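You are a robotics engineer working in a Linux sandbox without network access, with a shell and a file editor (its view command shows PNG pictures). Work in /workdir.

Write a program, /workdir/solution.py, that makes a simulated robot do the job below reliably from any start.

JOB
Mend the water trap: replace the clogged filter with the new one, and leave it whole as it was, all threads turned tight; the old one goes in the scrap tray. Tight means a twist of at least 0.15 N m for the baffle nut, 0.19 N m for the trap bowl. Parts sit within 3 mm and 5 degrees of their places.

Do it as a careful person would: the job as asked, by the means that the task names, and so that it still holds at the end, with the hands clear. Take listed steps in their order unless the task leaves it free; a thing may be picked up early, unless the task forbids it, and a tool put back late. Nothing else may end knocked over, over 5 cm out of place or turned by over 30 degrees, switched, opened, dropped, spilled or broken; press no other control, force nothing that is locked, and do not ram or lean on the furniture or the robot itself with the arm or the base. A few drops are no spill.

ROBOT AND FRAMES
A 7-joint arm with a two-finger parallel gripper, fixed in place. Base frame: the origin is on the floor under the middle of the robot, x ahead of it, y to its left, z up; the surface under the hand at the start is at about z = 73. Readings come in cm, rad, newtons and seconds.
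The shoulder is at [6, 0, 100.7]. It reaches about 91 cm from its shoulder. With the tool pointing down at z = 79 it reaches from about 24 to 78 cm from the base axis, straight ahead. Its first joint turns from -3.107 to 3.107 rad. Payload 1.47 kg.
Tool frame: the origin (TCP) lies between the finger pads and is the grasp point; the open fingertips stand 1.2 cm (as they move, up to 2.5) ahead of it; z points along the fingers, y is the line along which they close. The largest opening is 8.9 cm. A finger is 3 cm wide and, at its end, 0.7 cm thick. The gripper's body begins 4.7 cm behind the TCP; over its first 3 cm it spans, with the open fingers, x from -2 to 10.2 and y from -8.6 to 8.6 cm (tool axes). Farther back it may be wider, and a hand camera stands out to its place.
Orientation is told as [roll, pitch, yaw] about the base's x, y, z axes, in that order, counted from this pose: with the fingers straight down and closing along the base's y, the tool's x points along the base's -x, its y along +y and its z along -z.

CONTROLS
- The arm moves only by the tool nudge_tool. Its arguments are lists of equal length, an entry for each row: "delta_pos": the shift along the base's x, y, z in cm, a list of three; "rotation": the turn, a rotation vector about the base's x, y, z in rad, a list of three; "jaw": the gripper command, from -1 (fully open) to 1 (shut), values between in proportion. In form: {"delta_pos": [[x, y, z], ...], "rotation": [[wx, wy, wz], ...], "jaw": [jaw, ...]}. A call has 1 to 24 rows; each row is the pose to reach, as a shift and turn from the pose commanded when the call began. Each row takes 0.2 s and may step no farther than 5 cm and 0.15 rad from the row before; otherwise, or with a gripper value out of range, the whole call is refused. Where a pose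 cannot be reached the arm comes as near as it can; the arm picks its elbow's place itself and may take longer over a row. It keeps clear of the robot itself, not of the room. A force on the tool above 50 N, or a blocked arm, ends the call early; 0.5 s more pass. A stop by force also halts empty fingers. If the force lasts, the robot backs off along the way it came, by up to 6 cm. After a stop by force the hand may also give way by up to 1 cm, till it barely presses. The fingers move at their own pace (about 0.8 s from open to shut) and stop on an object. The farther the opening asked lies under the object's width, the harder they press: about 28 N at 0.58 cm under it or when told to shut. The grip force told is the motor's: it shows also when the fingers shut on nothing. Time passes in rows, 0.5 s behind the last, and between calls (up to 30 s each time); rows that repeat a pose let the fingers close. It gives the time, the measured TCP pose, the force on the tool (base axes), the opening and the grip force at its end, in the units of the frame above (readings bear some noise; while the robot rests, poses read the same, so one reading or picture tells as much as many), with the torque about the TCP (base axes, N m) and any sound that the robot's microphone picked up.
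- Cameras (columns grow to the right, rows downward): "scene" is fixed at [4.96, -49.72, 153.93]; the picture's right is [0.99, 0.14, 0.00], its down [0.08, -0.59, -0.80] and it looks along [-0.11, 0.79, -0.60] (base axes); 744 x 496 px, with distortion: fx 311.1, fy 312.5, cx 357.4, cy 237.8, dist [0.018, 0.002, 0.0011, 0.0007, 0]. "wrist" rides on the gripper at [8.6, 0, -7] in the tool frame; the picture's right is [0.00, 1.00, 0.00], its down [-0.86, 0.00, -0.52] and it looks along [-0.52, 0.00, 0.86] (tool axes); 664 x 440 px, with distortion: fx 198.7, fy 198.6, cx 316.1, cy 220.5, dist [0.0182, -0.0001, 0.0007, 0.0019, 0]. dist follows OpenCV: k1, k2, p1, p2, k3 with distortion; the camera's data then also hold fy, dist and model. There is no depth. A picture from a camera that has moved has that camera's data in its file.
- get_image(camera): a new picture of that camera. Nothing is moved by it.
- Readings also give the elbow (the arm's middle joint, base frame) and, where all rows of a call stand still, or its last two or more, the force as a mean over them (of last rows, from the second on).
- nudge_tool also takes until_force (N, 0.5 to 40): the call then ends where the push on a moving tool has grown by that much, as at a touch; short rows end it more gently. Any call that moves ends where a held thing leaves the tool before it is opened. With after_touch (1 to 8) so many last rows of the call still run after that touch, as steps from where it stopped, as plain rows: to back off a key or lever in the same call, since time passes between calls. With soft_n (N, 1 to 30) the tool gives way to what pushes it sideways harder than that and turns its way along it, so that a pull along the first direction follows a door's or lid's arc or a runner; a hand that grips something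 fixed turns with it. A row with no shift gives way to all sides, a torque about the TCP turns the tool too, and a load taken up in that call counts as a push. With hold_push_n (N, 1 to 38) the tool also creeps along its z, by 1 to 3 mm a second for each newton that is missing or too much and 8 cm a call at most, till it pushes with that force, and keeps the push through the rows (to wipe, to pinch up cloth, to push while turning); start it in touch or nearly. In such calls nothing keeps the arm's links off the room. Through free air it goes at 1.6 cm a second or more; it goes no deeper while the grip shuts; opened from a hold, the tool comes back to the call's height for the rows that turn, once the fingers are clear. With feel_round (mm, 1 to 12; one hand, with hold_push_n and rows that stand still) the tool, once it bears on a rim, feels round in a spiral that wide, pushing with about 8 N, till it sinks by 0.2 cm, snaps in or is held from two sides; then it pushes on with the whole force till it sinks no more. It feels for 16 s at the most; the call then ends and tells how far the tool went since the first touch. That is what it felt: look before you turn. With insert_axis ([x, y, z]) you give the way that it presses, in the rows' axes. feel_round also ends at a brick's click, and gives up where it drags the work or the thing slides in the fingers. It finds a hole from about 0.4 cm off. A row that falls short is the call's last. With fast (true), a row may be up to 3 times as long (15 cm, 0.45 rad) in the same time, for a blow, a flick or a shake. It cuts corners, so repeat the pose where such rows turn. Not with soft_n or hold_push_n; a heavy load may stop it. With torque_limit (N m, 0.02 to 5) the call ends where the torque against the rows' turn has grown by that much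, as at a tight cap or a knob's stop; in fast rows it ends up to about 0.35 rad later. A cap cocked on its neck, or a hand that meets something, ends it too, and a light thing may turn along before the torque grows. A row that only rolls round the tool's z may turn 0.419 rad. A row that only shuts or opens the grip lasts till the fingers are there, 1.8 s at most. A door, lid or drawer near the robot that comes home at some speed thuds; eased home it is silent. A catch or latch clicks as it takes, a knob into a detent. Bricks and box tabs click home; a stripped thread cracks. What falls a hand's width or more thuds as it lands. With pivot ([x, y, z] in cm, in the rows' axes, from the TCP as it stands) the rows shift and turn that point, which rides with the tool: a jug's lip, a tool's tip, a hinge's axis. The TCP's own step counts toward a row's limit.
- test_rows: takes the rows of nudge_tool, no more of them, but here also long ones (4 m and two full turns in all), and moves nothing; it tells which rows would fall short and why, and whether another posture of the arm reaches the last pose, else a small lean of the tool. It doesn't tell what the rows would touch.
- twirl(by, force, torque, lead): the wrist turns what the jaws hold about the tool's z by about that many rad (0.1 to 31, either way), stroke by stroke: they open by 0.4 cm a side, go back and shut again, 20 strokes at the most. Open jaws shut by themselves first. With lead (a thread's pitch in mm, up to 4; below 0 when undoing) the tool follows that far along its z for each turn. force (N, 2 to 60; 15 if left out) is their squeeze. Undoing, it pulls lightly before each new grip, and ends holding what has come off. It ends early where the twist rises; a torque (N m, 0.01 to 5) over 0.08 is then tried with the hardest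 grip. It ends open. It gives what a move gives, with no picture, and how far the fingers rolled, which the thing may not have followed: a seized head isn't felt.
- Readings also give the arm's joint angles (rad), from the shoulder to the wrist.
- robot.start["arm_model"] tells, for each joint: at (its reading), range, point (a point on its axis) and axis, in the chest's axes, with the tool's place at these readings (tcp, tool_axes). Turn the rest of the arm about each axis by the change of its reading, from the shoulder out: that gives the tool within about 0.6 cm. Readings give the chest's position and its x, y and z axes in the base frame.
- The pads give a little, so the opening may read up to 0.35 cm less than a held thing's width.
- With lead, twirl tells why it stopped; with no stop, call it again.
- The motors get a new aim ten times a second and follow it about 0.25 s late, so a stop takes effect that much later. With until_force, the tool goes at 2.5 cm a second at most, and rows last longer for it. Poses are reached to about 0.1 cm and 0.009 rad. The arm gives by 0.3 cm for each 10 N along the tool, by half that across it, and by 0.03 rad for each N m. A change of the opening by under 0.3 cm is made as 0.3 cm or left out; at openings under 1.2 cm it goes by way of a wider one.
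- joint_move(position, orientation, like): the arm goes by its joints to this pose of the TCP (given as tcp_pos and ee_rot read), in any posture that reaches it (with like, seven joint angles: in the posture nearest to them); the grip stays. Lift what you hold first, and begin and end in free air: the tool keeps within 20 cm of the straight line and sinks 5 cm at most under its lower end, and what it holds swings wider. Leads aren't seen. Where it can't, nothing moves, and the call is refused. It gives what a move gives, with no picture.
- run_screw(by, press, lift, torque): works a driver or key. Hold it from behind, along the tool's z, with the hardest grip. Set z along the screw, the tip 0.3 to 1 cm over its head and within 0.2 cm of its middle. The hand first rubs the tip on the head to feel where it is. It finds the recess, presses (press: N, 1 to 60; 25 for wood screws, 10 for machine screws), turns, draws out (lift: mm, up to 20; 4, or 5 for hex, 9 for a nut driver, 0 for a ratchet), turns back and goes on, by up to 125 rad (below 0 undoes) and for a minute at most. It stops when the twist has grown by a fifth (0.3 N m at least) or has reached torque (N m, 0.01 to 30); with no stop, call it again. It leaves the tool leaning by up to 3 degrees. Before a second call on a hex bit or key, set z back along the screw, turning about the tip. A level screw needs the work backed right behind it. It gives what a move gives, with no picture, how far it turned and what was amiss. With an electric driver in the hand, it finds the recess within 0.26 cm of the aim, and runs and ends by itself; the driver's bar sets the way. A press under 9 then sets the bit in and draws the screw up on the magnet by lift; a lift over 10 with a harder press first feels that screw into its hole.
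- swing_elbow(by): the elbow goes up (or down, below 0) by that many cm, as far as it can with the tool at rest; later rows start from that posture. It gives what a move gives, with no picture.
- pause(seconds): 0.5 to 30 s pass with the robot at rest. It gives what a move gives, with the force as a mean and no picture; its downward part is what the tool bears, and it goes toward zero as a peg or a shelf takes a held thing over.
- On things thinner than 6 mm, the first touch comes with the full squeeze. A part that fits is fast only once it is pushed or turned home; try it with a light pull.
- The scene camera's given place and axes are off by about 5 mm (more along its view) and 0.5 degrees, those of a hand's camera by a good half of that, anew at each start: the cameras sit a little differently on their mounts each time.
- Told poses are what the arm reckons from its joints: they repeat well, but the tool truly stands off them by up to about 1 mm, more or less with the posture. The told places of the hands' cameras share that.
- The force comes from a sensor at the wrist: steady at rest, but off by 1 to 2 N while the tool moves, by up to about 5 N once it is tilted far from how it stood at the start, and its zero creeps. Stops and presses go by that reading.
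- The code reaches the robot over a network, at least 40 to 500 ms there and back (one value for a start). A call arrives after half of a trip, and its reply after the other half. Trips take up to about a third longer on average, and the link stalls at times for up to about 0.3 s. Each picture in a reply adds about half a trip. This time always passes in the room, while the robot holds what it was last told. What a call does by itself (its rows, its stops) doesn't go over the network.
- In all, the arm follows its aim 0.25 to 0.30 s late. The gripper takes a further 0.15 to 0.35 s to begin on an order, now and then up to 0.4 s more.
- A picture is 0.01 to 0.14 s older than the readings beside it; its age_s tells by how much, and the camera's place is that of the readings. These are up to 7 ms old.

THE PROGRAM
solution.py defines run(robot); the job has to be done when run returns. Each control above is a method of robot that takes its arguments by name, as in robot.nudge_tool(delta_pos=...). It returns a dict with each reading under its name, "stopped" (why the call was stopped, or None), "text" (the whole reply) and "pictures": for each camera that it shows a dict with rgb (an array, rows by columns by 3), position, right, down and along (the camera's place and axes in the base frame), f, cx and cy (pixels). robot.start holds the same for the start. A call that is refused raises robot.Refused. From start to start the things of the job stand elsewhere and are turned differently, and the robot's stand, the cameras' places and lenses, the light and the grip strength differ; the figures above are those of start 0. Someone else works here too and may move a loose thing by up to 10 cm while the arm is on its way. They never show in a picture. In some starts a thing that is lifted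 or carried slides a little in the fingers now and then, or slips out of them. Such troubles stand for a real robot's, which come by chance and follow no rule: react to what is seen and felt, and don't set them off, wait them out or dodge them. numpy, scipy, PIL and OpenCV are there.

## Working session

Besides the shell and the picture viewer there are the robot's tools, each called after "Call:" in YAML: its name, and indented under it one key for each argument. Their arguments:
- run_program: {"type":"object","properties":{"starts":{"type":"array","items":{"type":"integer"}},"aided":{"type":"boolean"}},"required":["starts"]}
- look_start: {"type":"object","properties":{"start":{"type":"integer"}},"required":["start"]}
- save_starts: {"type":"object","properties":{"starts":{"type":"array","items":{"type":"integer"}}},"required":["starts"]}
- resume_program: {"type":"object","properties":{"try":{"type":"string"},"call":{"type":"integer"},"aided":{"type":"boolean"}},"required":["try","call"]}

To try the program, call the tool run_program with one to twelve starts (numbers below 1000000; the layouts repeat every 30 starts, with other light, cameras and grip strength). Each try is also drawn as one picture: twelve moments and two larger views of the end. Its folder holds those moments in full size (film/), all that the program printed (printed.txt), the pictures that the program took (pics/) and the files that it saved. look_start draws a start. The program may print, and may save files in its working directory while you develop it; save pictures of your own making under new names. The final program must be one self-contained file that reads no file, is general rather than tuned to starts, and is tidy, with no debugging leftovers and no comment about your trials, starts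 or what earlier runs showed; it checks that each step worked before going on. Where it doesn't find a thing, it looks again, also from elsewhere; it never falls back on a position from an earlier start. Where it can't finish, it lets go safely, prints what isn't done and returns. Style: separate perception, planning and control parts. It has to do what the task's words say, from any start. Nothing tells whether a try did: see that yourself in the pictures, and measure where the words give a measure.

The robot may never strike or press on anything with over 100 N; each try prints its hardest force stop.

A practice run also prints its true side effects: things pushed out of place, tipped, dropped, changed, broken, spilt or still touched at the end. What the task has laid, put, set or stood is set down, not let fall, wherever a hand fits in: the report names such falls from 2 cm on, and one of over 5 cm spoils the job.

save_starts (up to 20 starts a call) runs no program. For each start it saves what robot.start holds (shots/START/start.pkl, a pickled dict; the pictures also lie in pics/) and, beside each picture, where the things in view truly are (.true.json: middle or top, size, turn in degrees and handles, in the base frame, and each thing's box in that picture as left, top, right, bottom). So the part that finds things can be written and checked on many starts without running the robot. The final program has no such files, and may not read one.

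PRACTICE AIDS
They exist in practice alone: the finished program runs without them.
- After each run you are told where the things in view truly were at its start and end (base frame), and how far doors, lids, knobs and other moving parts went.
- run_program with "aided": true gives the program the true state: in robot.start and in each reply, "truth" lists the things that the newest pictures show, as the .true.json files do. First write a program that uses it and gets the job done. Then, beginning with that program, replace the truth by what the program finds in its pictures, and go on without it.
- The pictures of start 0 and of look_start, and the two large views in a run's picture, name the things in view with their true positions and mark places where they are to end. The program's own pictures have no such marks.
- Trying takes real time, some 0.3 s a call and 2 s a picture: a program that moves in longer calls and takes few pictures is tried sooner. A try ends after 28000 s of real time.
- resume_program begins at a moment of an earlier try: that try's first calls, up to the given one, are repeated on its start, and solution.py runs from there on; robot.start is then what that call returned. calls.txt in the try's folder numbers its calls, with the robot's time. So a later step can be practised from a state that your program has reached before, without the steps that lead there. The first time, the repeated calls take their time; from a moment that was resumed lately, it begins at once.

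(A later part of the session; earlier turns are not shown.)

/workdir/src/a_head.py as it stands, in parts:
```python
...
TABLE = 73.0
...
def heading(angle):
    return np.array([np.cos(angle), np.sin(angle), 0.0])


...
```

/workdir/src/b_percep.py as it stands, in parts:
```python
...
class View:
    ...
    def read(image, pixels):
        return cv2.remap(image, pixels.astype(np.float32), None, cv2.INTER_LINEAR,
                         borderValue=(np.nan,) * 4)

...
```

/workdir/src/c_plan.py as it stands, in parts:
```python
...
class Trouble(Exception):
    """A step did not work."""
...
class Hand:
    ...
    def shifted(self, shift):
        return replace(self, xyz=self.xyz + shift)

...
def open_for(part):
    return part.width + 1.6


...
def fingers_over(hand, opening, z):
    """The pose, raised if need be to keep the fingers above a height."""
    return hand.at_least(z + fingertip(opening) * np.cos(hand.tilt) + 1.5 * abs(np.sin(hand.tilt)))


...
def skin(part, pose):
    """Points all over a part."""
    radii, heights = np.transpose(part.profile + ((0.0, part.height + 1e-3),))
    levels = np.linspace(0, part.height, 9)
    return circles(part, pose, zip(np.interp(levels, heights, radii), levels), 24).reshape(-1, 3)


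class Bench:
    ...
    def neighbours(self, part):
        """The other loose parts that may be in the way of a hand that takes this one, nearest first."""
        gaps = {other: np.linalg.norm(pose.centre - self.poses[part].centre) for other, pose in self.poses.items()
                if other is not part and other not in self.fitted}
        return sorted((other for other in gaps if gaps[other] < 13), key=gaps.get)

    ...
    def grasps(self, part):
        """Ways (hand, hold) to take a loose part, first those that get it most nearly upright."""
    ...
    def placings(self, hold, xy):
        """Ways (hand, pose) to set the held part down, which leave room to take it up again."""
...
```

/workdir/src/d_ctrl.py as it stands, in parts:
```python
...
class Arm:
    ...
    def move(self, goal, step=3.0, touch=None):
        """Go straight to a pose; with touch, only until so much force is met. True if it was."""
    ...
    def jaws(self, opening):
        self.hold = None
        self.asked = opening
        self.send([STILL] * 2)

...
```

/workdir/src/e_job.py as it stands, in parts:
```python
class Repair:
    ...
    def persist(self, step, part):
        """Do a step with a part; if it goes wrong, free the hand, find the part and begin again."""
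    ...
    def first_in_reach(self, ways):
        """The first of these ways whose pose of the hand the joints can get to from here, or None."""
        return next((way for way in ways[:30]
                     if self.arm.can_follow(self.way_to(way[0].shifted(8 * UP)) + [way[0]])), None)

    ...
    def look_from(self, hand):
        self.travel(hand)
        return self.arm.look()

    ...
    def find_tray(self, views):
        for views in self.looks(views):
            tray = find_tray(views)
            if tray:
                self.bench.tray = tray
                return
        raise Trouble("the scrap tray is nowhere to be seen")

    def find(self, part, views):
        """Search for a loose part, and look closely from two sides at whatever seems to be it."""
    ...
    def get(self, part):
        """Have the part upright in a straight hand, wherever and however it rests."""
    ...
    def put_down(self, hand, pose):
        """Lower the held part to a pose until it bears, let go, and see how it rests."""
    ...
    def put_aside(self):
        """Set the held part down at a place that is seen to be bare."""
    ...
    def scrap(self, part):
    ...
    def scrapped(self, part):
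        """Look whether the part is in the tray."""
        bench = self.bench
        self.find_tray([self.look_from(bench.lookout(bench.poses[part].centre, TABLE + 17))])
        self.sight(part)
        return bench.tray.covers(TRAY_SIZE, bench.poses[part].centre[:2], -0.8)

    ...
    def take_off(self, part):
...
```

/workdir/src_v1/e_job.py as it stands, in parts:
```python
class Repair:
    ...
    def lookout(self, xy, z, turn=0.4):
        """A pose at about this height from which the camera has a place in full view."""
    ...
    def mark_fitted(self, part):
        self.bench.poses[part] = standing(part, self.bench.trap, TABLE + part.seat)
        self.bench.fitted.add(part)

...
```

```bash
cd /workdir; cat src/e_job.py; cat dev/build.py dev/spy.py dev/drop.py
```

```text
class Repair:
    """The steps of the job. Each looks or feels whether it worked before the next begins."""

    SURE = 0.45   # the least score at which a part counts as seen
    TRIES = 5

    def __init__(self, robot):
        self.arm = Arm(robot)
        start = robot.start
        self.bench = Bench(np.add(start["chest position"], start["arm_model"]["point"][1]))
        self.first_views = [View(start["pictures"]["scene"], Camera()), self.arm.view(start)]
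        self.as_found = {}   # how each part was seen to sit before it was taken off

    def steps(self):
        yield "find the trap, the tray and the new filter", self.survey
        for part in (GUARD, BOWL, NUT):
            yield f"take off the {part.name}", partial(self.persist, self.park, part)
        yield "put the clogged filter in the scrap tray", partial(self.persist, self.scrap, OLD_FILTER)
        for part in (NEW_FILTER, NUT, BOWL, GUARD):
            yield f"fit the {part.name}", partial(self.persist, self.refit, part)
        yield "check the scrap tray", partial(self.persist, self.scrap, OLD_FILTER)

    def persist(self, step, part):
        """Do a step with a part; if it goes wrong, free the hand, find the part and begin again."""
        for attempt in range(self.TRIES):
            try:
                if attempt:
                    self.recover(part)
                return step(part)
            except Trouble as trouble:
                print(f"trouble: {trouble}")
        raise Trouble(f"giving up on the {part.name}")

    def recover(self, part):
        arm, bench = self.arm, self.bench
        if arm.hold:
            return self.empty_hand()
        near = arm.hand.xyz
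        arm.jaws(open_for(part))
        arm.rest(2.0)
        self.rise()
        bench.forget(part)
        if self.is_on_trap(part, self.sight_on_trap(part)):
            return bench.mark_fitted(part)
        self.find(part, [self.look_from(bench.lookout(near, TABLE + 22))])

    # ---- getting about ----

    def over_trap(self, turn=QUARTER, z=TRAVEL):
        """The hand over the trap, turned by so much from having its camera toward the robot."""
        return Hand(np.array([*self.bench.trap, z]), self.bench.bearing(self.bench.trap) - turn)

    def way_to(self, goal):
        return self.bench.way(self.arm.hand, goal, self.arm.opening, self.arm.hold)

    def travel(self, goal):
        for corner in self.way_to(goal):
            if np.linalg.norm(corner.xyz - self.arm.hand.xyz) + abs(corner.yaw - self.arm.hand.yaw) > 0.2:
                self.arm.move(corner)

    def first_in_reach(self, ways):
        """The first of these ways whose pose of the hand the joints can get to from here, or None."""
        return next((way for way in ways[:30]
                     if self.arm.can_follow(self.way_to(way[0].shifted(8 * UP)) + [way[0]])), None)

    def rise(self):
        """Draw the empty hand straight up, clear of what it was round."""
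        hand = self.arm.hand
        goal = hand.at_least(TRAVEL if self.bench.reachable(hand.at_least(TRAVEL)) else TRAVEL - 2)
        if goal.xyz[2] > hand.xyz[2] + 0.2:
            self.arm.move(goal)

    # ---- finding things ----

    def look_from(self, hand):
        self.travel(hand)
        return self.arm.look()

    def looks(self, views):
        """The views at hand and then, one by one, views that between them show the whole table."""
        yield views
        for shift, turn in (((-20, 0), 0.4), ((-6, 0), 2.9), ((-18, 24), 0.4), ((-22, -24), 0.4),
                            ((0, 16), 2.2), ((-34, 0), 0.4)):
            yield [self.look_from(self.bench.lookout(self.bench.trap + shift, TABLE + 29, turn))]

    def survey(self):
        arm, bench = self.arm, self.bench
        seats = np.where(np.abs(GRID[..., 0] - 61) < 31, TABLE + GUARD.seat, np.nan)
        guess = search(self.first_views, GUARD, seats)
        for y in ([np.clip(guess.centre[1], -25, 35)] if guess else []) + [12.0, -15.0, 35.0]:
            bearing = bench.bearing((46, y))
            arm.unfold(Hand(np.array([46, y, TABLE + 32]), bearing - 0.4), bearing)
            views = [arm.look()]
            arm.move(Hand(np.array([56, y, TABLE + 29]), bearing - 0.3, 0.15))
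            views.append(arm.look())
            bench.leaflet = find_leaflet(views)
            guard = search(views, GUARD, seats)
            if guard and guard.score > self.SURE and self.measure_trap(guard.centre[:2], views):
                break
            arm.move(arm.hand.at_height(TABLE + 22).shifted(-8 * heading(bearing)))
        else:
            raise Trouble("the trap is nowhere to be seen")
        bench.leaflet = find_leaflet(views[:2]) or find_leaflet(views)
        bench.bare = bare_table(views)
        self.find_tray(views[:2])
        self.find(NEW_FILTER, views)

    def measure_trap(self, xy, views):
        """Look at the guard closely with three turns of the hand. True if it is the real one."""
        bench = self.bench
        bench.cradle = Board(xy, 0.0)
        bench.mark_fitted(GUARD)
        bench.mark_fitted(BOWL)
        for turn in (0.6, 0.6 + STROKE / 2, 0.6 + STROKE):
            views.append(self.look_from(self.over_trap(turn).shifted(-2.5 * heading(bench.bearing(xy)))))
        guard = calibrate(views[-3:], GUARD, bench.seated(GUARD))
        if guard.score < self.SURE:
            self.arm.camera.mount[:] = 0
            return False
        bench.cradle = find_cradle(views, guard.centre[:2])
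        for part in (GUARD, BOWL, NUT, OLD_FILTER):
            bench.mark_fitted(part)
        return True

    def find_tray(self, views):
        for views in self.looks(views):
            tray = find_tray(views)
            if tray:
                self.bench.tray = tray
                return
        raise Trouble("the scrap tray is nowhere to be seen")

    def find(self, part, views):
        """Search for a loose part, and look closely from two sides at whatever seems to be it."""
        bench = self.bench
        bench.forget(part)
        floors, screens = bench.floors(part), bench.screens(part)
        for views in self.looks(views):
            for _ in range(2):
                hint = search([view.without(screens) for view in views], part, floors)
                if not hint or hint.score < 0.6 * self.SURE:
                    break
                self.rise()
                xy = hint.centre[:2]
                close = [self.look_from(bench.lookout(xy, TRAVEL, turn)).without(screens)
                         for turn in (0.9, 2.4)]
                pose = search(close, part, np.where(distance(xy) < 5, floors, np.nan))
                if pose and pose.score > self.SURE:
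                    bench.poses[part] = pose
                    return
                floors[distance(xy) < 3] = np.nan
            self.rise()
        raise Trouble(f"the {part.name} is nowhere to be seen")

    def sight(self, part):
        """Measure a loose part anew from where the hand is. True if it is about as it was."""
        view, old = self.arm.look(), self.bench.poses[part]
        xy = old.centre[:2]
        pose = identify([view], part, postures(part, xy, self.bench.floor(xy)), old)
        if pose.score < self.SURE or not alike(part, pose, old):
            self.find(part, [view])
            return False
        self.bench.poses[part] = pose
        return part.reversible or pose.axis @ old.axis > 0

    def sight_on_trap(self, part):
        """The pose on the trap's axis that best explains a view from above."""
        view = self.look_from(self.over_trap())
        pose = fit(view, part, self.bench.seated(part, 0.2), 0.5, UP[None])
        return replace(pose, spin=slots(view, pose, GUARD.height / 2)[1]) if part is GUARD else pose

    def is_on_trap(self, part, pose):
        return pose.score > (0.6 * self.as_found[part].score if part in self.as_found else self.SURE)

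    # ---- taking and setting down ----

    def descend(self, hand):
        """Bring the open fingers down round a part."""
        if self.arm.move(hand, step=0.5, touch=6):
            raise Trouble("the fingers met something on the way down")
        self.arm.settle(hand)

    def close_on(self, part):
        self.arm.jaws(0.0)
        if not part.width - 0.4 < self.arm.opening < 2 * part.radius + 0.4:
            raise Trouble(f"the jaws did not close on the {part.name}")

    def get(self, part):
        """Have the part upright in a straight hand, wherever and however it rests."""
        if part in self.bench.fitted:
            return self.take_off(part)
        for _ in range(self.TRIES + 1):
            self.pick_up(part)
            if not self.arm.hold.tilt:
                return
            self.put_aside()
        raise Trouble(f"the {part.name} does not stand up")

    def way_to_take(self, part):
        """A way (hand, hold) to take a loose part. Loose parts that leave no room are moved away."""
        bench = self.bench
        for other in [None] + bench.neighbours(part):
            if other and bench.grasps(other):
                self.persist(self.move_away, other)
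            self.arm.jaws(open_for(part))
            way = self.first_in_reach(bench.grasps(part))
            if way:
                return way
        raise Trouble(f"there is no room to take the {part.name}")

    def move_away(self, part):
        self.pick_up(part)
        self.put_aside()

    def pick_up(self, part):
        arm, bench = self.arm, self.bench
        for _ in range(self.TRIES):
            hand, hold = self.way_to_take(part)
            lean = hand.tilt - hold.tilt
            over = skin(part, bench.poses[part])[:, 2].max() + 1.4
            self.travel(fingers_over(hand, arm.opening, over + 3))
            if self.sight(part):
                arm.move(fingers_over(bench.aim(hold, bench.poses[part], hand.yaw, lean), arm.opening, over))
                if self.sight(part):
                    break
        else:
            raise Trouble(f"the {part.name} does not stay put")
        pose = bench.poses[part]
        self.descend(bench.aim(hold, pose, hand.yaw, lean))
        self.close_on(part)
        arm.hold = Hold(part, arm.hand.local(pose.centre) * [1, 0, 1], hold.tilt, pose.spin - arm.hand.yaw)
        bench.forget(part)

    def put_down(self, hand, pose):
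        """Lower the held part to a pose until it bears, let go, and see how it rests."""
        arm, bench = self.arm, self.bench
        part = arm.hold.part
        self.travel(hand.shifted(4 * UP))
        touched = arm.move(hand.shifted(-1.2 * UP), step=0.3, touch=3)
        if not touched or arm.hand.xyz[2] > hand.xyz[2] + 1.8:
            raise Trouble(f"the {part.name} did not come to rest where it should")
        arm.jaws(open_for(part))
        bench.poses[part] = pose
        arm.move(fingers_over(hand, arm.opening, skin(part, pose)[:, 2].max() + 4))
        self.sight(part)

    def put_aside(self):
        """Set the held part down at a place that is seen to be bare."""
        arm, bench = self.arm, self.bench
        for _ in range(self.TRIES):
            xy = bench.free_spot(50 if arm.hold.tilt else 62)
            way = self.first_in_reach(bench.placings(arm.hold, xy))
            if way and is_bare(self.look_from(way[0].shifted(10 * UP)), xy, arm.hold.part.radius + 1.5):
                return self.put_down(*way)
            bench.bare = np.minimum(bench.bare, distance(xy))
        raise Trouble("there is no free place on the table")

    def empty_hand(self):
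        if np.linalg.norm(self.arm.hold.pose(self.arm.hand).centre[:2] - self.bench.trap) < 1.5:
            self.lift_off()
        self.put_aside()

    def park(self, part):
        if part in self.bench.fitted:
            self.take_off(part)
            self.put_aside()

    def scrap(self, part):
        bench = self.bench
        if part in bench.fitted or not self.scrapped(part):
            self.get(part)
            for _ in range(self.TRIES):
                was = bench.tray.xy
                above = bench.lookout(was, TABLE + 15)
                self.find_tray([self.look_from(above.shifted(4 * heading(above.yaw)))])
                if np.linalg.norm(bench.tray.xy - was) < 2:
                    break
            way = self.first_in_reach(bench.placings(self.arm.hold, bench.tray.xy))
            if not way:
                raise Trouble("there is no room for the hand at the scrap tray")
            self.put_down(*way)
            if not self.scrapped(part):
                raise Trouble("the clogged filter is not in the tray")

    def scrapped(self, part):
        """Look whether the part is in the tray."""
        bench = self.bench
        self.find_tray([self.look_from(bench.lookout(bench.poses[part].centre, TABLE + 17))])
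        self.sight(part)
        return bench.tray.covers(TRAY_SIZE, bench.poses[part].centre[:2], -0.8)

    # ---- taking the trap apart ----

    def take_off(self, part):
        arm, bench = self.arm, self.bench
        pose = self.sight_on_trap(part)
        raised = max(pose.centre[2] - self.as_found.setdefault(part, pose).centre[2], 0.0)
        arm.jaws(open_for(part))
        hand = self.over_trap(0.6 + STROKE if part.pitch else QUARTER, TABLE + part.seat + part.grasp)
        arm.settle(hand.at_height(TRAVEL - 1))
        self.descend(hand.shifted(raised * UP))
        self.close_on(part)
        if part.pitch:
            self.unscrew(part, hand)
        bench.forget(part)
        arm.hold = replace(usual_hold(part), spin=pose.spin - arm.hand.yaw)
        self.lift_off()

    def regrip(self, part, hand):
        """Let go of a part on its thread, turn the hand back, and take hold again."""
        arm = self.arm
        arm.jaws(open_for(part))
        arm.roll(hand.yaw - arm.hand.yaw, 0.0, 0.4)
        arm.move(hand)
        self.close_on(part)

    def held_by_thread(self, zero):
        """After a slight pull: if it met no force, pull a little farther to be sure. Then ease off."""
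        for pulled in (0.35, 0.8):
            if self.arm.force[2] - zero[2] < -2.5:
                self.arm.nudge(-pulled * UP)
                return True
            if pulled < 0.8:
                self.arm.nudge(0.45 * UP)
        return False

    def unscrew(self, part, hand):
        arm = self.arm
        lead = STROKE * part.pitch / (2 * np.pi)
        for stroke in range(int((part.turns + 3) * 2 * np.pi / STROKE)):
            if stroke:
                self.regrip(part, hand.shifted(min(stroke * lead, part.turns * part.pitch) * UP))
            zero = arm.force
            arm.roll(STROKE, lead, 0.3, then=0.35)
            if not self.held_by_thread(zero):
                return
        raise Trouble(f"the {part.name} does not come off its thread")

    def lift_off(self):
        """Draw the held part up off the trap, working it loose wherever it snaps in or binds."""
        arm = self.arm
        part, zero = arm.hold.part, arm.force
        high, low = self.bench.above_trap(arm.hold, arm.hand.yaw)
        for _ in range(8):
            if not arm.move(arm.hand.at_least(low.xyz[2]), step=0.5, touch=4):
                return self.travel(high) if high is low else arm.move(high, step=1.5)
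            if not self.work_loose(zero, 38 if part is GUARD else 15):
                break
        arm.hold = None
        raise Trouble(f"the {part.name} does not come off")

    def work_loose(self, zero, most):
        """Pull harder by steps, up to a force. True once the part follows the hand."""
        arm = self.arm
        z = arm.hand.xyz[2]
        for _ in range(16):
            pull = arm.bear(0.25, zero)
            if pull < 3 and arm.hand.xyz[2] > z + 0.4:
                return True
            if pull > most:
                break
        return False

    # ---- putting it together ----

    def refit(self, part):
        arm, bench = self.arm, self.bench
        self.get(part)
        self.lower_onto_trap(part)
        if part.pitch:
            self.start_thread(part)
        bench.mark_fitted(part)
        if part.pitch:
            self.screw_tight(part)
        arm.jaws(open_for(part))
        self.rise()
        if part is GUARD:
            self.snap_home()
        pose, was = self.sight_on_trap(part), self.as_found.get(part, bench.seated(part))
        if not self.is_on_trap(part, pose) or pose.centre[2] > was.centre[2] + 0.45:
            raise Trouble(f"the {part.name} does not sit as it should")

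    def lower_onto_trap(self, part):
        arm, bench = self.arm, self.bench
        yaw = self.over_trap(0.6 if part.pitch else QUARTER).yaw
        if part is GUARD:
            yaw += wrapped(self.as_found[GUARD].spin - arm.hold.spin - yaw, 2 * np.pi / SLOTS)
        hand = arm.hold.hand_for(bench.seated(part, part.turns * part.pitch).centre, yaw)
        high, low = bench.above_trap(arm.hold, yaw)
        self.travel(high)
        if high is not low:
            arm.move(low, step=0.5, touch=5)
        arm.settle(low)
        if part.pitch and not arm.move(hand.shifted(0.9 * UP), step=0.3, touch=4):
            arm.settle(hand.shifted(0.9 * UP))
        for attempt in range(3):
            if attempt:
                arm.send([STILL] * 4, hold_push_n=8, feel_round=4, insert_axis=[0, 0, -1])
            goal = arm.hand if attempt else hand
            arm.move(goal.at_height(hand.xyz[2] - 0.8), step=0.2 if part.pitch else 0.3, touch=4)
            if arm.hand.xyz[2] < hand.xyz[2] + 1.4:
                return
        raise Trouble(f"the {part.name} does not go onto the trap")

    def start_thread(self, part):
        """Press the part lightly onto its thread, turn it one stroke, and try it with a pull."""
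        arm = self.arm
        start = arm.hand
        for _ in range(3):
            zero = arm.force
            arm.nudge(-0.2 * UP)
            arm.roll(-STROKE, 0.2 - STROKE * part.pitch / (2 * np.pi), 0.13, then=0.35, torque_limit=0.16)
            if self.held_by_thread(zero):
                return
            arm.settle(start.shifted(0.5 * UP))
            arm.move(start.shifted(-0.8 * UP), step=0.15, touch=3)
        raise Trouble(f"the {part.name} does not take its thread")

    def screw_tight(self, part):
        arm = self.arm
        hand = self.over_trap(0.6, TABLE + part.seat + part.grasp)
        lead = STROKE * part.pitch / (2 * np.pi)
        for stroke in range(1, int((part.turns + 3) * 2 * np.pi / STROKE)):
            self.regrip(part, hand.shifted(max(part.turns * part.pitch - stroke * lead, 0) * UP))
            zero = arm.twist
            if arm.roll(-STROKE, -lead, 0.13, torque_limit=0.16):
                if (stroke + 1) * STROKE < (part.turns - 1) * 2 * np.pi:
                    raise Trouble(f"the {part.name} binds before it is home")
                if self.tighten(part, zero):
                    return
        raise Trouble(f"the {part.name} does not get tight")

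    def tighten(self, part, zero):
        """Turn on by small steps, reading the twist at rest. True once it is enough."""
        arm = self.arm
        for step in range(14):
            arm.roll(-0.04, 0.0, 0.1, then=0.0)
            twists = []
            for _ in range(3):
                arm.rest()
                twists.append(arm.twist - zero)
            if np.median(twists) > part.twist:
                return True
            if step > 3 and max(twists) < 0.08:
                break
        return False

    def snap_home(self):
        """Press the guard's rim down with the fingertips until it snaps in."""
        arm = self.arm
        arm.jaws(GUARD.width - 0.6)
        for turn in (0.35, QUARTER, 2.8):
            rim = self.over_trap(turn, TABLE + GUARD.seat + GUARD.height + fingertip(arm.opening))
            arm.settle(rim.shifted(1.5 * UP))
            zero = arm.force
            arm.heard = ""
            arm.move(rim.shifted(-0.6 * UP), step=0.15, touch=2)
            for _ in range(16):
                if "snap" in arm.heard or arm.bear(-0.3, zero) > 38:
                    break
            arm.move(arm.hand.shifted(2.5 * UP))
            if "snap" in arm.heard:
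                return self.rise()
        raise Trouble("the guard does not snap in")

    def stand_clear(self):
        """Set down what is still held, and take the open hand away from the things."""
        arm = self.arm
        if arm.hold:
            self.empty_hand()
        arm.jaws(max(arm.opening + 1.5, 7.0))
        self.rise()
        arm.move(arm.hand.shifted(5 * UP - 10 * heading(self.bench.bearing(arm.hand.xyz))))


def run(robot):
    repair = Repair(robot)
    steps = list(repair.steps())
    try:
        while steps:
            steps[0][1]()
            print("done:", steps.pop(0)[0])
    except (Trouble, robot.Refused) as trouble:
        print(f"stopped: {trouble}. Not done: " + "; ".join(name for name, _ in steps))
    try:
        repair.stand_clear()
    except (Trouble, robot.Refused) as trouble:
        print(f"could not stand clear: {trouble}")
import glob,sys
def text(files=None): return ''.join(open(f).read() for f in sorted(glob.glob('/workdir/src/*.py')))
if __name__=='__main__':
    t=text().rstrip('\n')+'\n'
    for f in sys.argv[1:]: t+=open(f).read()
    open('/workdir/solution.py','w').write(t)


# ---------------- dev harness ----------------
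import pickle, builtins, time, functools, traceback
_LOG=open('log.txt','w'); _pr=builtins.print; _S=dict(clock=0,T={},off=None,n=0,tag=[],notes=[])
def log(*a): _pr(f"{_S['clock']:6.1f}",*a,file=_LOG,flush=True)
def alert(*a): log('##',*a); _S['notes'].append(f"{_S['clock']:.0f} "+' '.join(map(str,a)))
def print(*a):
    (log if str(a[0]).startswith('done') else alert)(*a); _S['lastprint']=' '.join(map(str,a))
np.set_printoptions(precision=2,suppress=True,linewidth=200)
class Spy:
    def __init__(s,r): s.r=r; s.start=r.start; s.Refused=r.Refused; s.last=r.start; s.watch(r.start)
    def watch(s,l):
        rep=_S.get('rep'); held=rep and rep.arm.hold and rep.arm.hold.part.name
        for t in l.get('truth') or []:
            if 'centre' not in t: continue
            n=t['name']; c=np.array(t['centre']); o=_S['T'].get(n); _S['T'][n]=t
            if n==held and 'tcp_pos' in s.last:
                off=Rotation.from_euler('xyz',s.last['ee_rot']).inv().apply(c-s.last['tcp_pos'])
                if _S['off'] is None: log('  in hand',n,off,t['tilt']); _S['off']=off
                elif np.linalg.norm(off-_S['off'])>0.22: alert('slide',n,off-_S['off'],'tilt',t['tilt'],'tcp',s.last['tcp_pos']); _S['off']=off
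            elif o is not None and (np.linalg.norm((c-o['centre'])[:2])>0.35 or abs(t['tilt']-o['tilt'])>5): alert('MOVED',n,o['centre'],'->',t['centre'],'tilt',t['tilt'],'tcp',s.last['tcp_pos'],_S['tag'][-1:])
        if not held: _S['off']=None
    def __getattr__(s,name):
        f=getattr(s.r,name)
        def call(**kw):
            l=f(**kw); _S['calls']=_S.get('calls',0)+1
            if 'tcp_pos' in l:
                s.last=l; _S['clock']=l['clock']
                ex=[x for x in l['text'].split('\n') if not x.startswith(('clock','tcp','ee_','ft_','moment','opening','gripper_','elbow','chest','joint','mean f','stopped in','stops so'))]
                k={a:b for a,b in kw.items() if a not in('delta_pos','rotation','jaw')}
                log('    ',_S['calls'],name[:5],len(kw.get('jaw',[])),k or '',l['tcp_pos'],l['ee_rot'][1:],'F',l.get('mean force',l['ft_force']),'M',l['moment'][2],'o',l['opening'],'q7',l['joint angles'][6],(l['stopped'] or '')[8:60],ex or '')
                if 'passed its' in (l['stopped'] or '') or any('reach' in x for x in ex) or 'feel_round' in kw: alert(_S['tag'][-1:],l['stopped'],ex)
            elif name=='test_rows' and 'short' in l['text']: log('    ',_S['calls'],l['text'])
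            s.watch(l)
            if name=='get_image':
                _S['n']+=1; rep=_S['rep']
                pickle.dump(dict(pic=l['pictures'][kw['camera']],truth=l.get('truth'),mount=rep.arm.camera.mount.copy(),table=rep.arm.camera.table.copy(),hold=rep.arm.hold and (rep.arm.hold.part.name,rep.arm.hold.centre,rep.arm.hold.tilt),last={k:v for k,v in s.last.items() if k not in('pictures','truth','arm_model')}),open(f"{_S['n']:03d}_{'-'.join(_S['tag'][-2:])}.pkl",'wb'))
            return l
        return call
def _trace(cls,name):
    f=getattr(cls,name)
    @functools.wraps(f)
    def g(self,*a,**k):
        part=a[0] if a and isinstance(a[0],Part) else None
        _S['tag'].append(name+('.'+part.name.replace(' ','') if part else '')); log('>'*len(_S['tag']),_S['tag'][-1],'call',_S.get('calls',0))
        try: r=f(self,*a,**k)
        finally: _S['tag'].pop()
        if name in('sight','find') and part in self.bench.poses:
            p=self.bench.poses[part]; t=_S['T'].get(part.name); log('   =',name,r,p.centre,p.axis,round(p.score,2),'err',t and p.centre-t['centre'])
        elif name=='survey':
            b=self.bench; t=_S['T']; log('   = trap',b.trap,'mount',self.arm.camera.mount,b.tray,b.leaflet,{n:(v['centre'],v['yaw']) for n,v in t.items()})
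        elif name=='find_tray': log('   =',self.bench.tray,_S['T'].get('scrap tray'))
        elif r is not None: log('   =',name,r)
        return r
    setattr(cls,name,g)
for _n in [n for n,f in vars(Repair).items() if callable(f) and n not in('__init__','steps','persist','over_trap','travel','looks','look_from','way_to','first_in_reach','is_on_trap','held_by_thread','close_on','regrip','rise','descend')]: _trace(Repair,_n)
_init=Repair.__init__
def _i(self,robot): _init(self,robot); _S['rep']=self
Repair.__init__=_i
_run=run
def run(robot):
    t=time.process_time()
    try: _run(Spy(robot))
    except Exception: alert(traceback.format_exc()[-700:])
    for n in _S['notes'][:9]: _pr(n[:260])
    _pr('END',_S.get('lastprint','')[:40],_S['clock'],'calls',_S.get('calls'),'cpu',round(time.process_time()-t))

# ---- dev: let go of carried parts on purpose, to exercise the recovery ----
_send=Arm.send
def _dsend(self,rows,**limits):
    if 'rng' not in _S:
        _S['rng']=rng=np.random.default_rng(int(self.robot.start['pictures']['scene']['rgb'].sum()))
        names=[p.name for p in DROPPED]
        _S['drops']={n:(1 if 'filter' in n else rng.integers(1,3)) for n in rng.choice(names,NDROP,replace=False)}
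    rng=_S['rng']
    if self.hold and not limits and len(rows)>=4 and np.linalg.norm(np.asarray(rows[-1][0])[:2])>6:
        n=self.hold.part.name
        if n in _S['drops']:
            _S['drops'][n]-=1
            if _S['drops'][n]==0:
                k=int(rng.integers(1,len(rows)-1)); o=self.order(rows)
                o['jaw']=[1.0]*max(k-2,0)+[float(1-2*(self.hold.part.width+1.2)/FULL_OPENING)]*(len(rows)-max(k-2,0))
                r=self.robot.nudge_tool(**o); self.note(r); alert('DROP',n,'at',r['tcp_pos'],r['stopped'] and r['stopped'][8:50])
                self.note(self.robot.nudge_tool(**self.order([STILL]*2)))
                return _send(self,[STILL],**limits)
    return _send(self,rows,**limits)
Arm.send=_dsend
NDROP=2; DROPPED=(BOWL,NUT,OLD_FILTER)
```

```bash
cd /workdir; python3 - <<'E'
import re
p='src/e_job.py'; t=open(p).read()
old=t[t.index("    def get(self, part):"):t.index("            lean = hand.tilt - hold.tilt\n")]
new='''    def get(self, part):
        """Have the part upright in a straight hand, wherever and however it rests."""
        if part in self.bench.fitted:
            return self.take_off(part)
        for _ in range(self.TRIES + 1):
            self.make_room(part)
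            self.pick_up(part)
            if not self.arm.hold.tilt:
                return
            self.put_aside()
        raise Trouble(f"the {part.name} does not stand up")

    def way_to_take(self, part):
        """The best way (hand, hold) to take a loose part, or None."""
        return self.first_in_reach(self.bench.grasps(part))

    def make_room(self, part):
        """Move away the loose parts that leave the hand no room to take this one."""
        for other in self.bench.neighbours(part):
            if not self.way_to_take(part) and self.way_to_take(other):
                self.persist(self.move_away, other)

    def move_away(self, part):
        self.pick_up(part)
        self.put_aside()

    def pick_up(self, part):
        arm, bench = self.arm, self.bench
        arm.jaws(open_for(part))
        for _ in range(self.TRIES):
            way = self.way_to_take(part)
            if not way:
                raise Trouble(f"there is no room to take the {part.name}")
            hand, hold = way
'''
t=t.replace(old,new)
t=t.replace('''        self.as_found = {}   # how each part was seen to sit before it was taken off
''','''        self.as_found = {}    # how each part was seen to sit before it was taken off
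        self.fallen = set()   # the parts that came to rest without being set down
''')
t=t.replace('''            return bench.mark_fitted(part)
        self.find(part, [self.look_from(bench.lookout(near, TABLE + 22))])
''','''            return bench.mark_fitted(part)
        self.fallen.add(part)
        self.find(part, [self.look_from(bench.lookout(near, TABLE + 22))])
''')
t=t.replace('''        bench.poses[part] = pose
        arm.move(fingers_over(hand, arm.opening, skin(part, pose)[:, 2].max() + 4))
''','''        bench.poses[part] = pose
        self.fallen.discard(part)
        arm.move(fingers_over(hand, arm.opening, skin(part, pose)[:, 2].max() + 4))
''')
old=t[t.index("    def scrap(self, part):"):t.index("    def scrapped(self, part):")]
new='''    def scrap(self, part):
        """Set the part down in the tray, unless it has been set down there already."""
        bench = self.bench
        if part not in bench.fitted and self.scrapped(part):
            if part not in self.fallen or not self.way_to_take(part):
                return
        self.get(part)
        for _ in range(self.TRIES):
            was = bench.tray.xy
            above = bench.lookout(was, TABLE + 15)
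            self.find_tray([self.look_from(above.shifted(4 * heading(above.yaw)))])
            if np.linalg.norm(bench.tray.xy - was) < 2:
                break
        way = self.first_in_reach(bench.placings(self.arm.hold, bench.tray.xy))
        if not way:
            raise Trouble("there is no room for the hand at the scrap tray")
        self.put_down(*way)
        if not self.scrapped(part):
            raise Trouble(f"the {part.name} is not in the tray")

'''
t=t.replace(old,new)
open(p,'w').write(t)
p='dev/spy.py'; t=open(p).read()
t=t.replace("'way_to','first_in_reach'","'way_to','way_to_take','first_in_reach'")
open(p,'w').write(t)
E
python3 dev/build.py dev/spy.py; python3 -c "import solution" ; rm -f log.txt; df -h /workdir | tail -1; du -sh runs
```

```text
/dev/vda        252G  4.5G   77G   6% /
3.0G	runs
```

Call:
run_program:
  starts: [103,106,107,112,113,114,115,116,117,118,119,120]
  aided: true

```text
start 103: the program ran to its end; ended at 908 s after 490 calls; force stops 0; side effects: none; picture: runs/022_start103/film.png
truly, at the start (base frame, cm): new filter middle [80.2, 4.2, 74.7], turned -10.0 degrees; baffle nut middle [69.0, 5.0, 83.3], turned -90.0 degrees; trap bowl middle [69.0, 5.0, 82.8], turned -90.0 degrees; bowl guard middle [69.0, 5.0, 81.0], turned -90.0 degrees; scrap tray top [51.2, 5.0, 73.4], turned -90.0 degrees
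truly, at the end (base frame, cm): new filter middle [69.0, 5.1, 80.9], turned -45.0 degrees; baffle nut middle [69.0, 5.0, 83.3], turned -15.0 degrees; trap bowl middle [69.0, 5.0, 82.8], turned -78.0 degrees; bowl guard middle [69.0, 5.0, 81.0], turned -90.0 degrees; clogged filter middle [51.0, 5.1, 75.1], turned -25.0 degrees; scrap tray top [51.2, 5.0, 73.4], turned -90.0 degrees; scrap tray middle [51.2, 5.0, 74.1], turned -90.0 degrees
END done: check the scrap tray 907.5 calls 490 cpu 19

start 106: the program ran to its end; ended at 848 s after 509 calls; force stops 0; side effects: none; picture: runs/022_start106/film.png
truly, at the start (base frame, cm): new filter middle [58.2, 23.9, 74.7], turned -86.0 degrees; baffle nut middle [69.0, 20.0, 83.3], turned -90.0 degrees; trap bowl middle [69.0, 20.0, 82.8], turned -90.0 degrees; bowl guard middle [69.0, 20.0, 81.0], turned -90.0 degrees; clogged filter middle [69.0, 20.0, 80.9], turned -90.0 degrees; scrap tray top [51.2, 20.0, 73.4], turned -90.0 degrees
truly, at the end (base frame, cm): new filter middle [69.1, 20.0, 80.9], turned -155.0 degrees; baffle nut middle [69.0, 20.0, 83.3], turned -1.0 degrees; trap bowl middle [69.0, 20.0, 82.8], turned -86.0 degrees; bowl guard middle [69.0, 20.0, 81.0], turned -88.0 degrees; clogged filter middle [51.0, 20.0, 75.1], turned -44.0 degrees; scrap tray top [51.2, 20.0, 73.4], turned -90.0 degrees; scrap tray middle [51.2, 20.0, 74.1], turned -90.0 degrees
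177 slide trap bowl [-0.1  -0.09 -0.58] tilt 1 tcp [46.05, 4.89, 90.18]
END done: check the scrap tray 848.2 calls 509 cpu 17

start 107: the program ran to its end; ended at 929 s after 474 calls; force stops 0; side effects: none; picture: runs/022_start107/film.png
truly, at the start (base frame, cm): new filter middle [55.0, 30.5, 74.7], turned 176.0 degrees; baffle nut middle [64.0, 30.0, 83.3], turned -90.0 degrees; trap bowl middle [64.0, 30.0, 82.8], turned -90.0 degrees; bowl guard middle [64.0, 30.0, 81.0], turned -90.0 degrees; clogged filter middle [64.0, 30.0, 80.9], turned -90.0 degrees; scrap tray top [45.2, 32.9, 73.4], turned -31.0 degrees
truly, at the end (base frame, cm): new filter middle [64.0, 30.1, 80.9], turned 140.0 degrees; baffle nut middle [64.0, 30.0, 83.3], turned 11.0 degrees; trap bowl middle [64.0, 30.0, 82.8], turned -76.0 degrees; bowl guard middle [64.0, 30.0, 81.0], turned -90.0 degrees; clogged filter middle [45.5, 33.0, 75.1], turned -128.0 degrees; scrap tray top [45.2, 32.9, 73.4], turned -31.0 degrees; scrap tray middle [45.2, 32.9, 74.1], turned -31.0 degrees
472 ['lower_onto_trap.newfilter'] None ['the tool went since the first touch: [-0.01, 0.01, -0.03]']
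END done: check the scrap tray 929.0 calls 474 cpu 17

start 112: the program ran to its end; ended at 843 s after 472 calls; force stops 1, the hardest at 50 N; side effects: none; picture: runs/022_start112/film.png
truly, at the start (base frame, cm): new filter middle [54.7, 13.2, 74.7], turned -150.0 degrees; baffle nut middle [64.0, 15.0, 83.3], turned -90.0 degrees; trap bowl middle [64.0, 15.0, 82.8], turned -90.0 degrees; bowl guard middle [64.0, 15.0, 81.0], turned -90.0 degrees; scrap tray top [46.2, 15.0, 73.4], turned -90.0 degrees
truly, at the end (base frame, cm): new filter middle [64.0, 15.1, 80.9], turned 166.0 degrees; baffle nut middle [64.0, 15.0, 83.3], turned -4.0 degrees; trap bowl middle [64.0, 15.0, 82.8], turned -80.0 degrees; bowl guard middle [64.0, 15.0, 81.0], turned -91.0 degrees; clogged filter middle [46.0, 15.0, 75.1], turned -39.0 degrees; scrap tray top [46.2, 15.0, 73.4], turned -90.0 degrees; scrap tray middle [46.2, 15.0, 74.1], turned -90.0 degrees
417 ['pick_up.bafflenut'] stopped in row 1: the force on the tool passed its limit at 50 N (the readings are from after the stop); the commanded pose is now the measured one []
417 trouble: the hand met something
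END done: check the scrap tray 843.0 calls 472 cpu 19

start 113: the program ran to its end; ended at 865 s after 480 calls; force stops 0; side effects: none; picture: runs/022_start113/film.png
truly, at the start (base frame, cm): new filter middle [59.9, 17.1, 74.7], turned -175.0 degrees; baffle nut middle [69.0, 20.0, 83.3], turned -90.0 degrees; trap bowl middle [69.0, 20.0, 82.8], turned -90.0 degrees; bowl guard middle [69.0, 20.0, 81.0], turned -90.0 degrees; scrap tray top [51.2, 20.0, 73.4], turned -90.0 degrees; scrap tray middle [51.2, 20.0, 74.1], turned -90.0 degrees
truly, at the end (base frame, cm): new filter middle [68.9, 20.0, 80.9], turned 129.0 degrees; baffle nut middle [69.0, 20.0, 83.3], turned 0.0 degrees; trap bowl middle [69.0, 20.0, 82.8], turned -85.0 degrees; bowl guard middle [69.0, 20.0, 81.0], turned -88.0 degrees; clogged filter middle [51.5, 20.0, 75.1], turned -43.0 degrees; scrap tray top [51.2, 20.0, 73.4], turned -90.0 degrees; scrap tray middle [51.2, 20.0, 74.1], turned -90.0 degrees
429 ['lower_onto_trap.newfilter'] None ['the tool went since the first touch: [-0.2, 0.04, -0.08]']
429 slide new filter [0.24 0.01 0.05] tilt 1 tcp [68.9, 19.99, 82.95]
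END done: check the scrap tray 864.9 calls 480 cpu 18

start 114: the program ran to its end; ended at 817 s after 479 calls; force stops 0; side effects: none; picture: runs/022_start114/film.png
truly, at the start (base frame, cm): new filter middle [58.6, 25.4, 74.7], turned -84.0 degrees; baffle nut middle [69.0, 30.0, 83.3], turned -90.0 degrees; trap bowl middle [69.0, 30.0, 82.8], turned -90.0 degrees; bowl guard middle [69.0, 30.0, 81.0], turned -90.0 degrees; clogged filter middle [69.0, 30.0, 80.9], turned -90.0 degrees; scrap tray top [49.6, 28.5, 73.4], turned -161.0 degrees
truly, at the end (base frame, cm): new filter middle [69.0, 30.0, 80.9], turned -102.0 degrees; baffle nut middle [69.0, 30.0, 83.3], turned 4.0 degrees; trap bowl middle [69.0, 30.0, 82.8], turned -79.0 degrees; bowl guard middle [69.0, 30.0, 81.0], turned -88.0 degrees; clogged filter middle [49.4, 28.6, 75.1], turned -80.0 degrees; scrap tray top [49.6, 28.5, 73.4], turned -161.0 degrees; scrap tray middle [49.6, 28.5, 74.1], turned -161.0 degrees
END done: check the scrap tray 817.3 calls 479 cpu 17

start 115: the program ran to its end; ended at 1003 s after 524 calls; force stops 0; side effects: none; picture: runs/022_start115/film.png
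truly, at the start (base frame, cm): new filter middle [71.6, 15.5, 74.7], turned 60.0 degrees; baffle nut middle [64.0, 20.0, 83.3], turned -90.0 degrees; trap bowl middle [64.0, 20.0, 82.8], turned -90.0 degrees; bowl guard middle [64.0, 20.0, 81.0], turned -90.0 degrees; clogged filter middle [64.0, 20.0, 80.9], turned -90.0 degrees; scrap tray top [47.1, 22.0, 73.4], turned -73.0 degrees
truly, at the end (base frame, cm): new filter middle [64.0, 20.0, 80.9], turned -4.0 degrees; baffle nut middle [64.0, 20.0, 83.3], turned -2.0 degrees; trap bowl middle [64.0, 20.0, 82.8], turned -83.0 degrees; bowl guard middle [64.0, 20.0, 81.0], turned -87.0 degrees; clogged filter middle [47.1, 21.9, 75.1], turned -31.0 degrees; scrap tray top [47.1, 22.0, 73.4], turned -73.0 degrees; scrap tray middle [47.1, 22.0, 74.1], turned -73.0 degrees
396 MOVED bowl guard [55.0, 8.4, 76.6] -> [60.9, 10.9, 76.6] tilt 0 tcp [63.89, 20.12, 91.43] ['sight_on_trap.cloggedfilter']
END done: check the scrap tray 1003.2 calls 524 cpu 20

start 116: the program ran to its end; ended at 849 s after 477 calls; force stops 0; side effects: none; picture: runs/022_start116/film.png
truly, at the start (base frame, cm): new filter middle [56.6, 20.9, 74.7], turned 90.0 degrees; baffle nut middle [64.0, 25.0, 83.3], turned -90.0 degrees; trap bowl middle [64.0, 25.0, 82.8], turned -90.0 degrees; bowl guard middle [64.0, 25.0, 81.0], turned -90.0 degrees; clogged filter middle [64.0, 25.0, 80.9], turned -90.0 degrees; scrap tray top [50.7, 28.9, 73.4], turned -90.0 degrees; scrap tray middle [50.7, 28.9, 74.1], turned -90.0 degrees
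truly, at the end (base frame, cm): baffle nut middle [64.0, 25.0, 83.3], turned 6.0 degrees; trap bowl middle [64.0, 25.0, 82.8], turned -78.0 degrees; bowl guard middle [64.0, 25.0, 81.0], turned -88.0 degrees; clogged filter middle [50.6, 28.9, 75.1], turned -43.0 degrees; scrap tray top [50.7, 28.9, 73.4], turned -90.0 degrees; scrap tray middle [50.7, 28.9, 74.1], turned -90.0 degrees
END done: check the scrap tray 849.0 calls 477 cpu 19

start 117: the program ran to its end; ended at 1135 s after 581 calls; force stops 0; side effects: none; picture: runs/022_start117/film.png
truly, at the start (base frame, cm): new filter middle [54.5, 18.1, 74.7], turned -36.0 degrees; baffle nut middle [64.0, 15.0, 83.3], turned -90.0 degrees; trap bowl middle [64.0, 15.0, 82.8], turned -90.0 degrees; bowl guard middle [64.0, 15.0, 81.0], turned -90.0 degrees; scrap tray top [46.7, 10.6, 73.4], turned 88.0 degrees; scrap tray middle [46.7, 10.6, 74.1], turned 88.0 degrees
truly, at the end (base frame, cm): new filter middle [63.9, 15.0, 80.9], turned -9.0 degrees; baffle nut middle [64.0, 15.0, 83.3], turned -4.0 degrees; trap bowl middle [64.0, 15.0, 82.8], turned -90.0 degrees; bowl guard middle [64.0, 15.0, 81.0], turned 157.0 degrees; clogged filter middle [47.0, 10.5, 75.1], turned -44.0 degrees; scrap tray top [46.7, 10.6, 73.4], turned 88.0 degrees; scrap tray middle [46.7, 10.6, 74.1], turned 88.0 degrees
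514 ['lower_onto_trap.newfilter'] None ['the tool went since the first touch: [-0.18, 0.06, -0.13]']
926 slide bowl guard [-0.06 -0.02 -0.61] tilt 0 tcp [64.14, 15.01, 95.37]
1043 trouble: the guard does not snap in
1084 ['lower_onto_trap.bowlguard'] None ['the tool went since the first touch: [-0.2, 0.34, -7.83]']
END done: check the scrap tray 1134.8 calls 581 cpu 18

start 118: the program ran to its end; ended at 941 s after 480 calls; force stops 0; side effects: none; picture: runs/022_start118/film.png
truly, at the start (base frame, cm): new filter middle [60.1, 20.8, 74.7], turned 142.0 degrees; baffle nut middle [69.0, 25.0, 83.3], turned -90.0 degrees; trap bowl middle [69.0, 25.0, 82.8], turned -90.0 degrees; bowl guard middle [69.0, 25.0, 81.0], turned -90.0 degrees; clogged filter middle [69.0, 25.0, 80.9], turned -90.0 degrees; scrap tray top [51.2, 28.0, 73.4], turned -74.0 degrees; scrap tray middle [51.2, 28.0, 74.1], turned -74.0 degrees
truly, at the end (base frame, cm): new filter middle [68.9, 25.0, 80.9], turned 89.0 degrees; baffle nut middle [69.0, 25.0, 83.3], turned 6.0 degrees; trap bowl middle [69.0, 25.0, 82.8], turned 50.0 degrees; bowl guard middle [69.0, 25.0, 81.0], turned -89.0 degrees; clogged filter middle [51.0, 28.0, 75.1], turned -27.0 degrees; scrap tray top [51.2, 28.0, 73.4], turned -74.0 degrees; scrap tray middle [51.2, 28.0, 74.1], turned -74.0 degrees
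473 ['lower_onto_trap.newfilter'] stopped in row 4: it sank and bears again, or is held from two sides; the commanded pose is now the measured one ['the tool went since the first touch: [-0.18, -0.01, -0.03]']
473 slide new filter [0.19 0.11 0.01] tilt 1 tcp [68.91, 25.03, 83.12]
END done: check the scrap tray 941.4 calls 480 cpu 18

start 119: the program ran to its end; ended at 1875 s after 1111 calls; force stops 0; side effects: none; picture: runs/022_start119/film.png
truly, at the start (base frame, cm): new filter middle [80.1, -0.4, 74.7], turned 143.0 degrees; baffle nut middle [69.0, -5.0, 83.3], turned -90.0 degrees; trap bowl middle [69.0, -5.0, 82.8], turned -90.0 degrees; bowl guard middle [69.0, -5.0, 81.0], turned -90.0 degrees; clogged filter middle [69.0, -5.0, 80.9], turned -90.0 degrees; scrap tray top [51.2, -5.0, 73.4], turned -90.0 degrees
truly, at the end (base frame, cm): new filter middle [80.1, -0.4, 74.7], turned 143.0 degrees; baffle nut middle [59.0, 1.5, 73.7], turned -46.0 degrees; trap bowl middle [61.5, -17.5, 77.8], turned -153.0 degrees; bowl guard middle [60.9, 6.8, 76.6], turned -80.0 degrees; clogged filter middle [63.5, 3.1, 74.2], turned -27.0 degrees; scrap tray top [51.2, -5.0, 73.4], turned -90.0 degrees; scrap tray middle [51.2, -5.0, 74.1], turned -90.0 degrees
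177 slide trap bowl [ 0.05 -0.05 -0.68] tilt 0 tcp [61.52, -17.46, 90.58]
358 slide baffle nut [  4.16   2.56 -10.72] tilt 0 tcp [54.89, 3.97, 86.54]
358 trouble: the baffle nut slipped out of the fingers
394 slide clogged filter [ -0.76  12.02 -11.74] tilt 90 tcp [56.53, -6.74, 88.05]
394 trouble: the clogged filter slipped out of the fingers
441 MOVED bowl guard [60.5, 6.8, 76.7] -> [60.9, 6.8, 76.6] tilt 0 tcp [64.21, 5.12, 76.13] ['pick_up.cloggedfilter']
441 MOVED clogged filter [63.2, 3.3, 74.2] -> [63.5, 3.1, 74.2] tilt 90 tcp [64.21, 5.12, 76.13] ['pick_up.cloggedfilter']
441 trouble: the jaws did not close on the clogged filter
551 trouble: the baffle nut does not stay put
END stopped: giving up on the clogged filter 1874.7 calls 1111 cpu 196

start 120: the program ran to its end; ended at 836 s after 488 calls; force stops 0; side effects: none; picture: runs/022_start120/film.png
truly, at the start (base frame, cm): new filter middle [59.4, 29.6, 74.7], turned 138.0 degrees; baffle nut middle [69.0, 25.0, 83.3], turned -90.0 degrees; trap bowl middle [69.0, 25.0, 82.8], turned -90.0 degrees; bowl guard middle [69.0, 25.0, 81.0], turned -90.0 degrees; scrap tray top [55.9, 20.7, 73.4], turned 99.0 degrees
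truly, at the end (base frame, cm): new filter middle [69.0, 25.1, 80.9], turned 157.0 degrees; baffle nut middle [69.0, 25.0, 83.3], turned 4.0 degrees; trap bowl middle [69.0, 25.0, 82.8], turned -83.0 degrees; bowl guard middle [69.0, 25.0, 81.0], turned -87.0 degrees; clogged filter middle [56.1, 21.0, 75.1], turned -36.0 degrees; scrap tray top [55.9, 20.7, 73.4], turned 99.0 degrees; scrap tray middle [55.9, 20.7, 74.1], turned 99.0 degrees
10 ['measure_trap'] None ['out of reach, approached as far as the arm can: row 8 (row 8: the arm is stretched; short by 1.4 cm and 0.035 rad)']
11 ['measure_trap'] None ['out of reach, approached as far as the arm can: row 1 (row 1: the arm is stretched; short by 2.3 cm and 0.052 rad)']
12 ['measure_trap'] None ['out of reach, approached as far as the arm can: row 1 (row 1: the arm is stretched; short by 0.6 cm and 0.052 rad)']
13 ['measure_trap'] None ['out of reach, approached as far as the arm can: row 1 (row 1: the arm is stretched; short by 0.7 cm and 0.087 rad)']
14 ['measure_trap'] None ['out of reach, approached as far as the arm can: row 1 (row 1: the arm is stretched; short by 0.4 cm and 0.052 rad)']
15 ['measure_trap'] None ['out of reach, approached as far as the arm can: row 1 (row 1: the arm is stretched; short by 0.4 cm and 0.052 rad)']
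END done: check the scrap tray 835.5 calls 488 cpu 20
```

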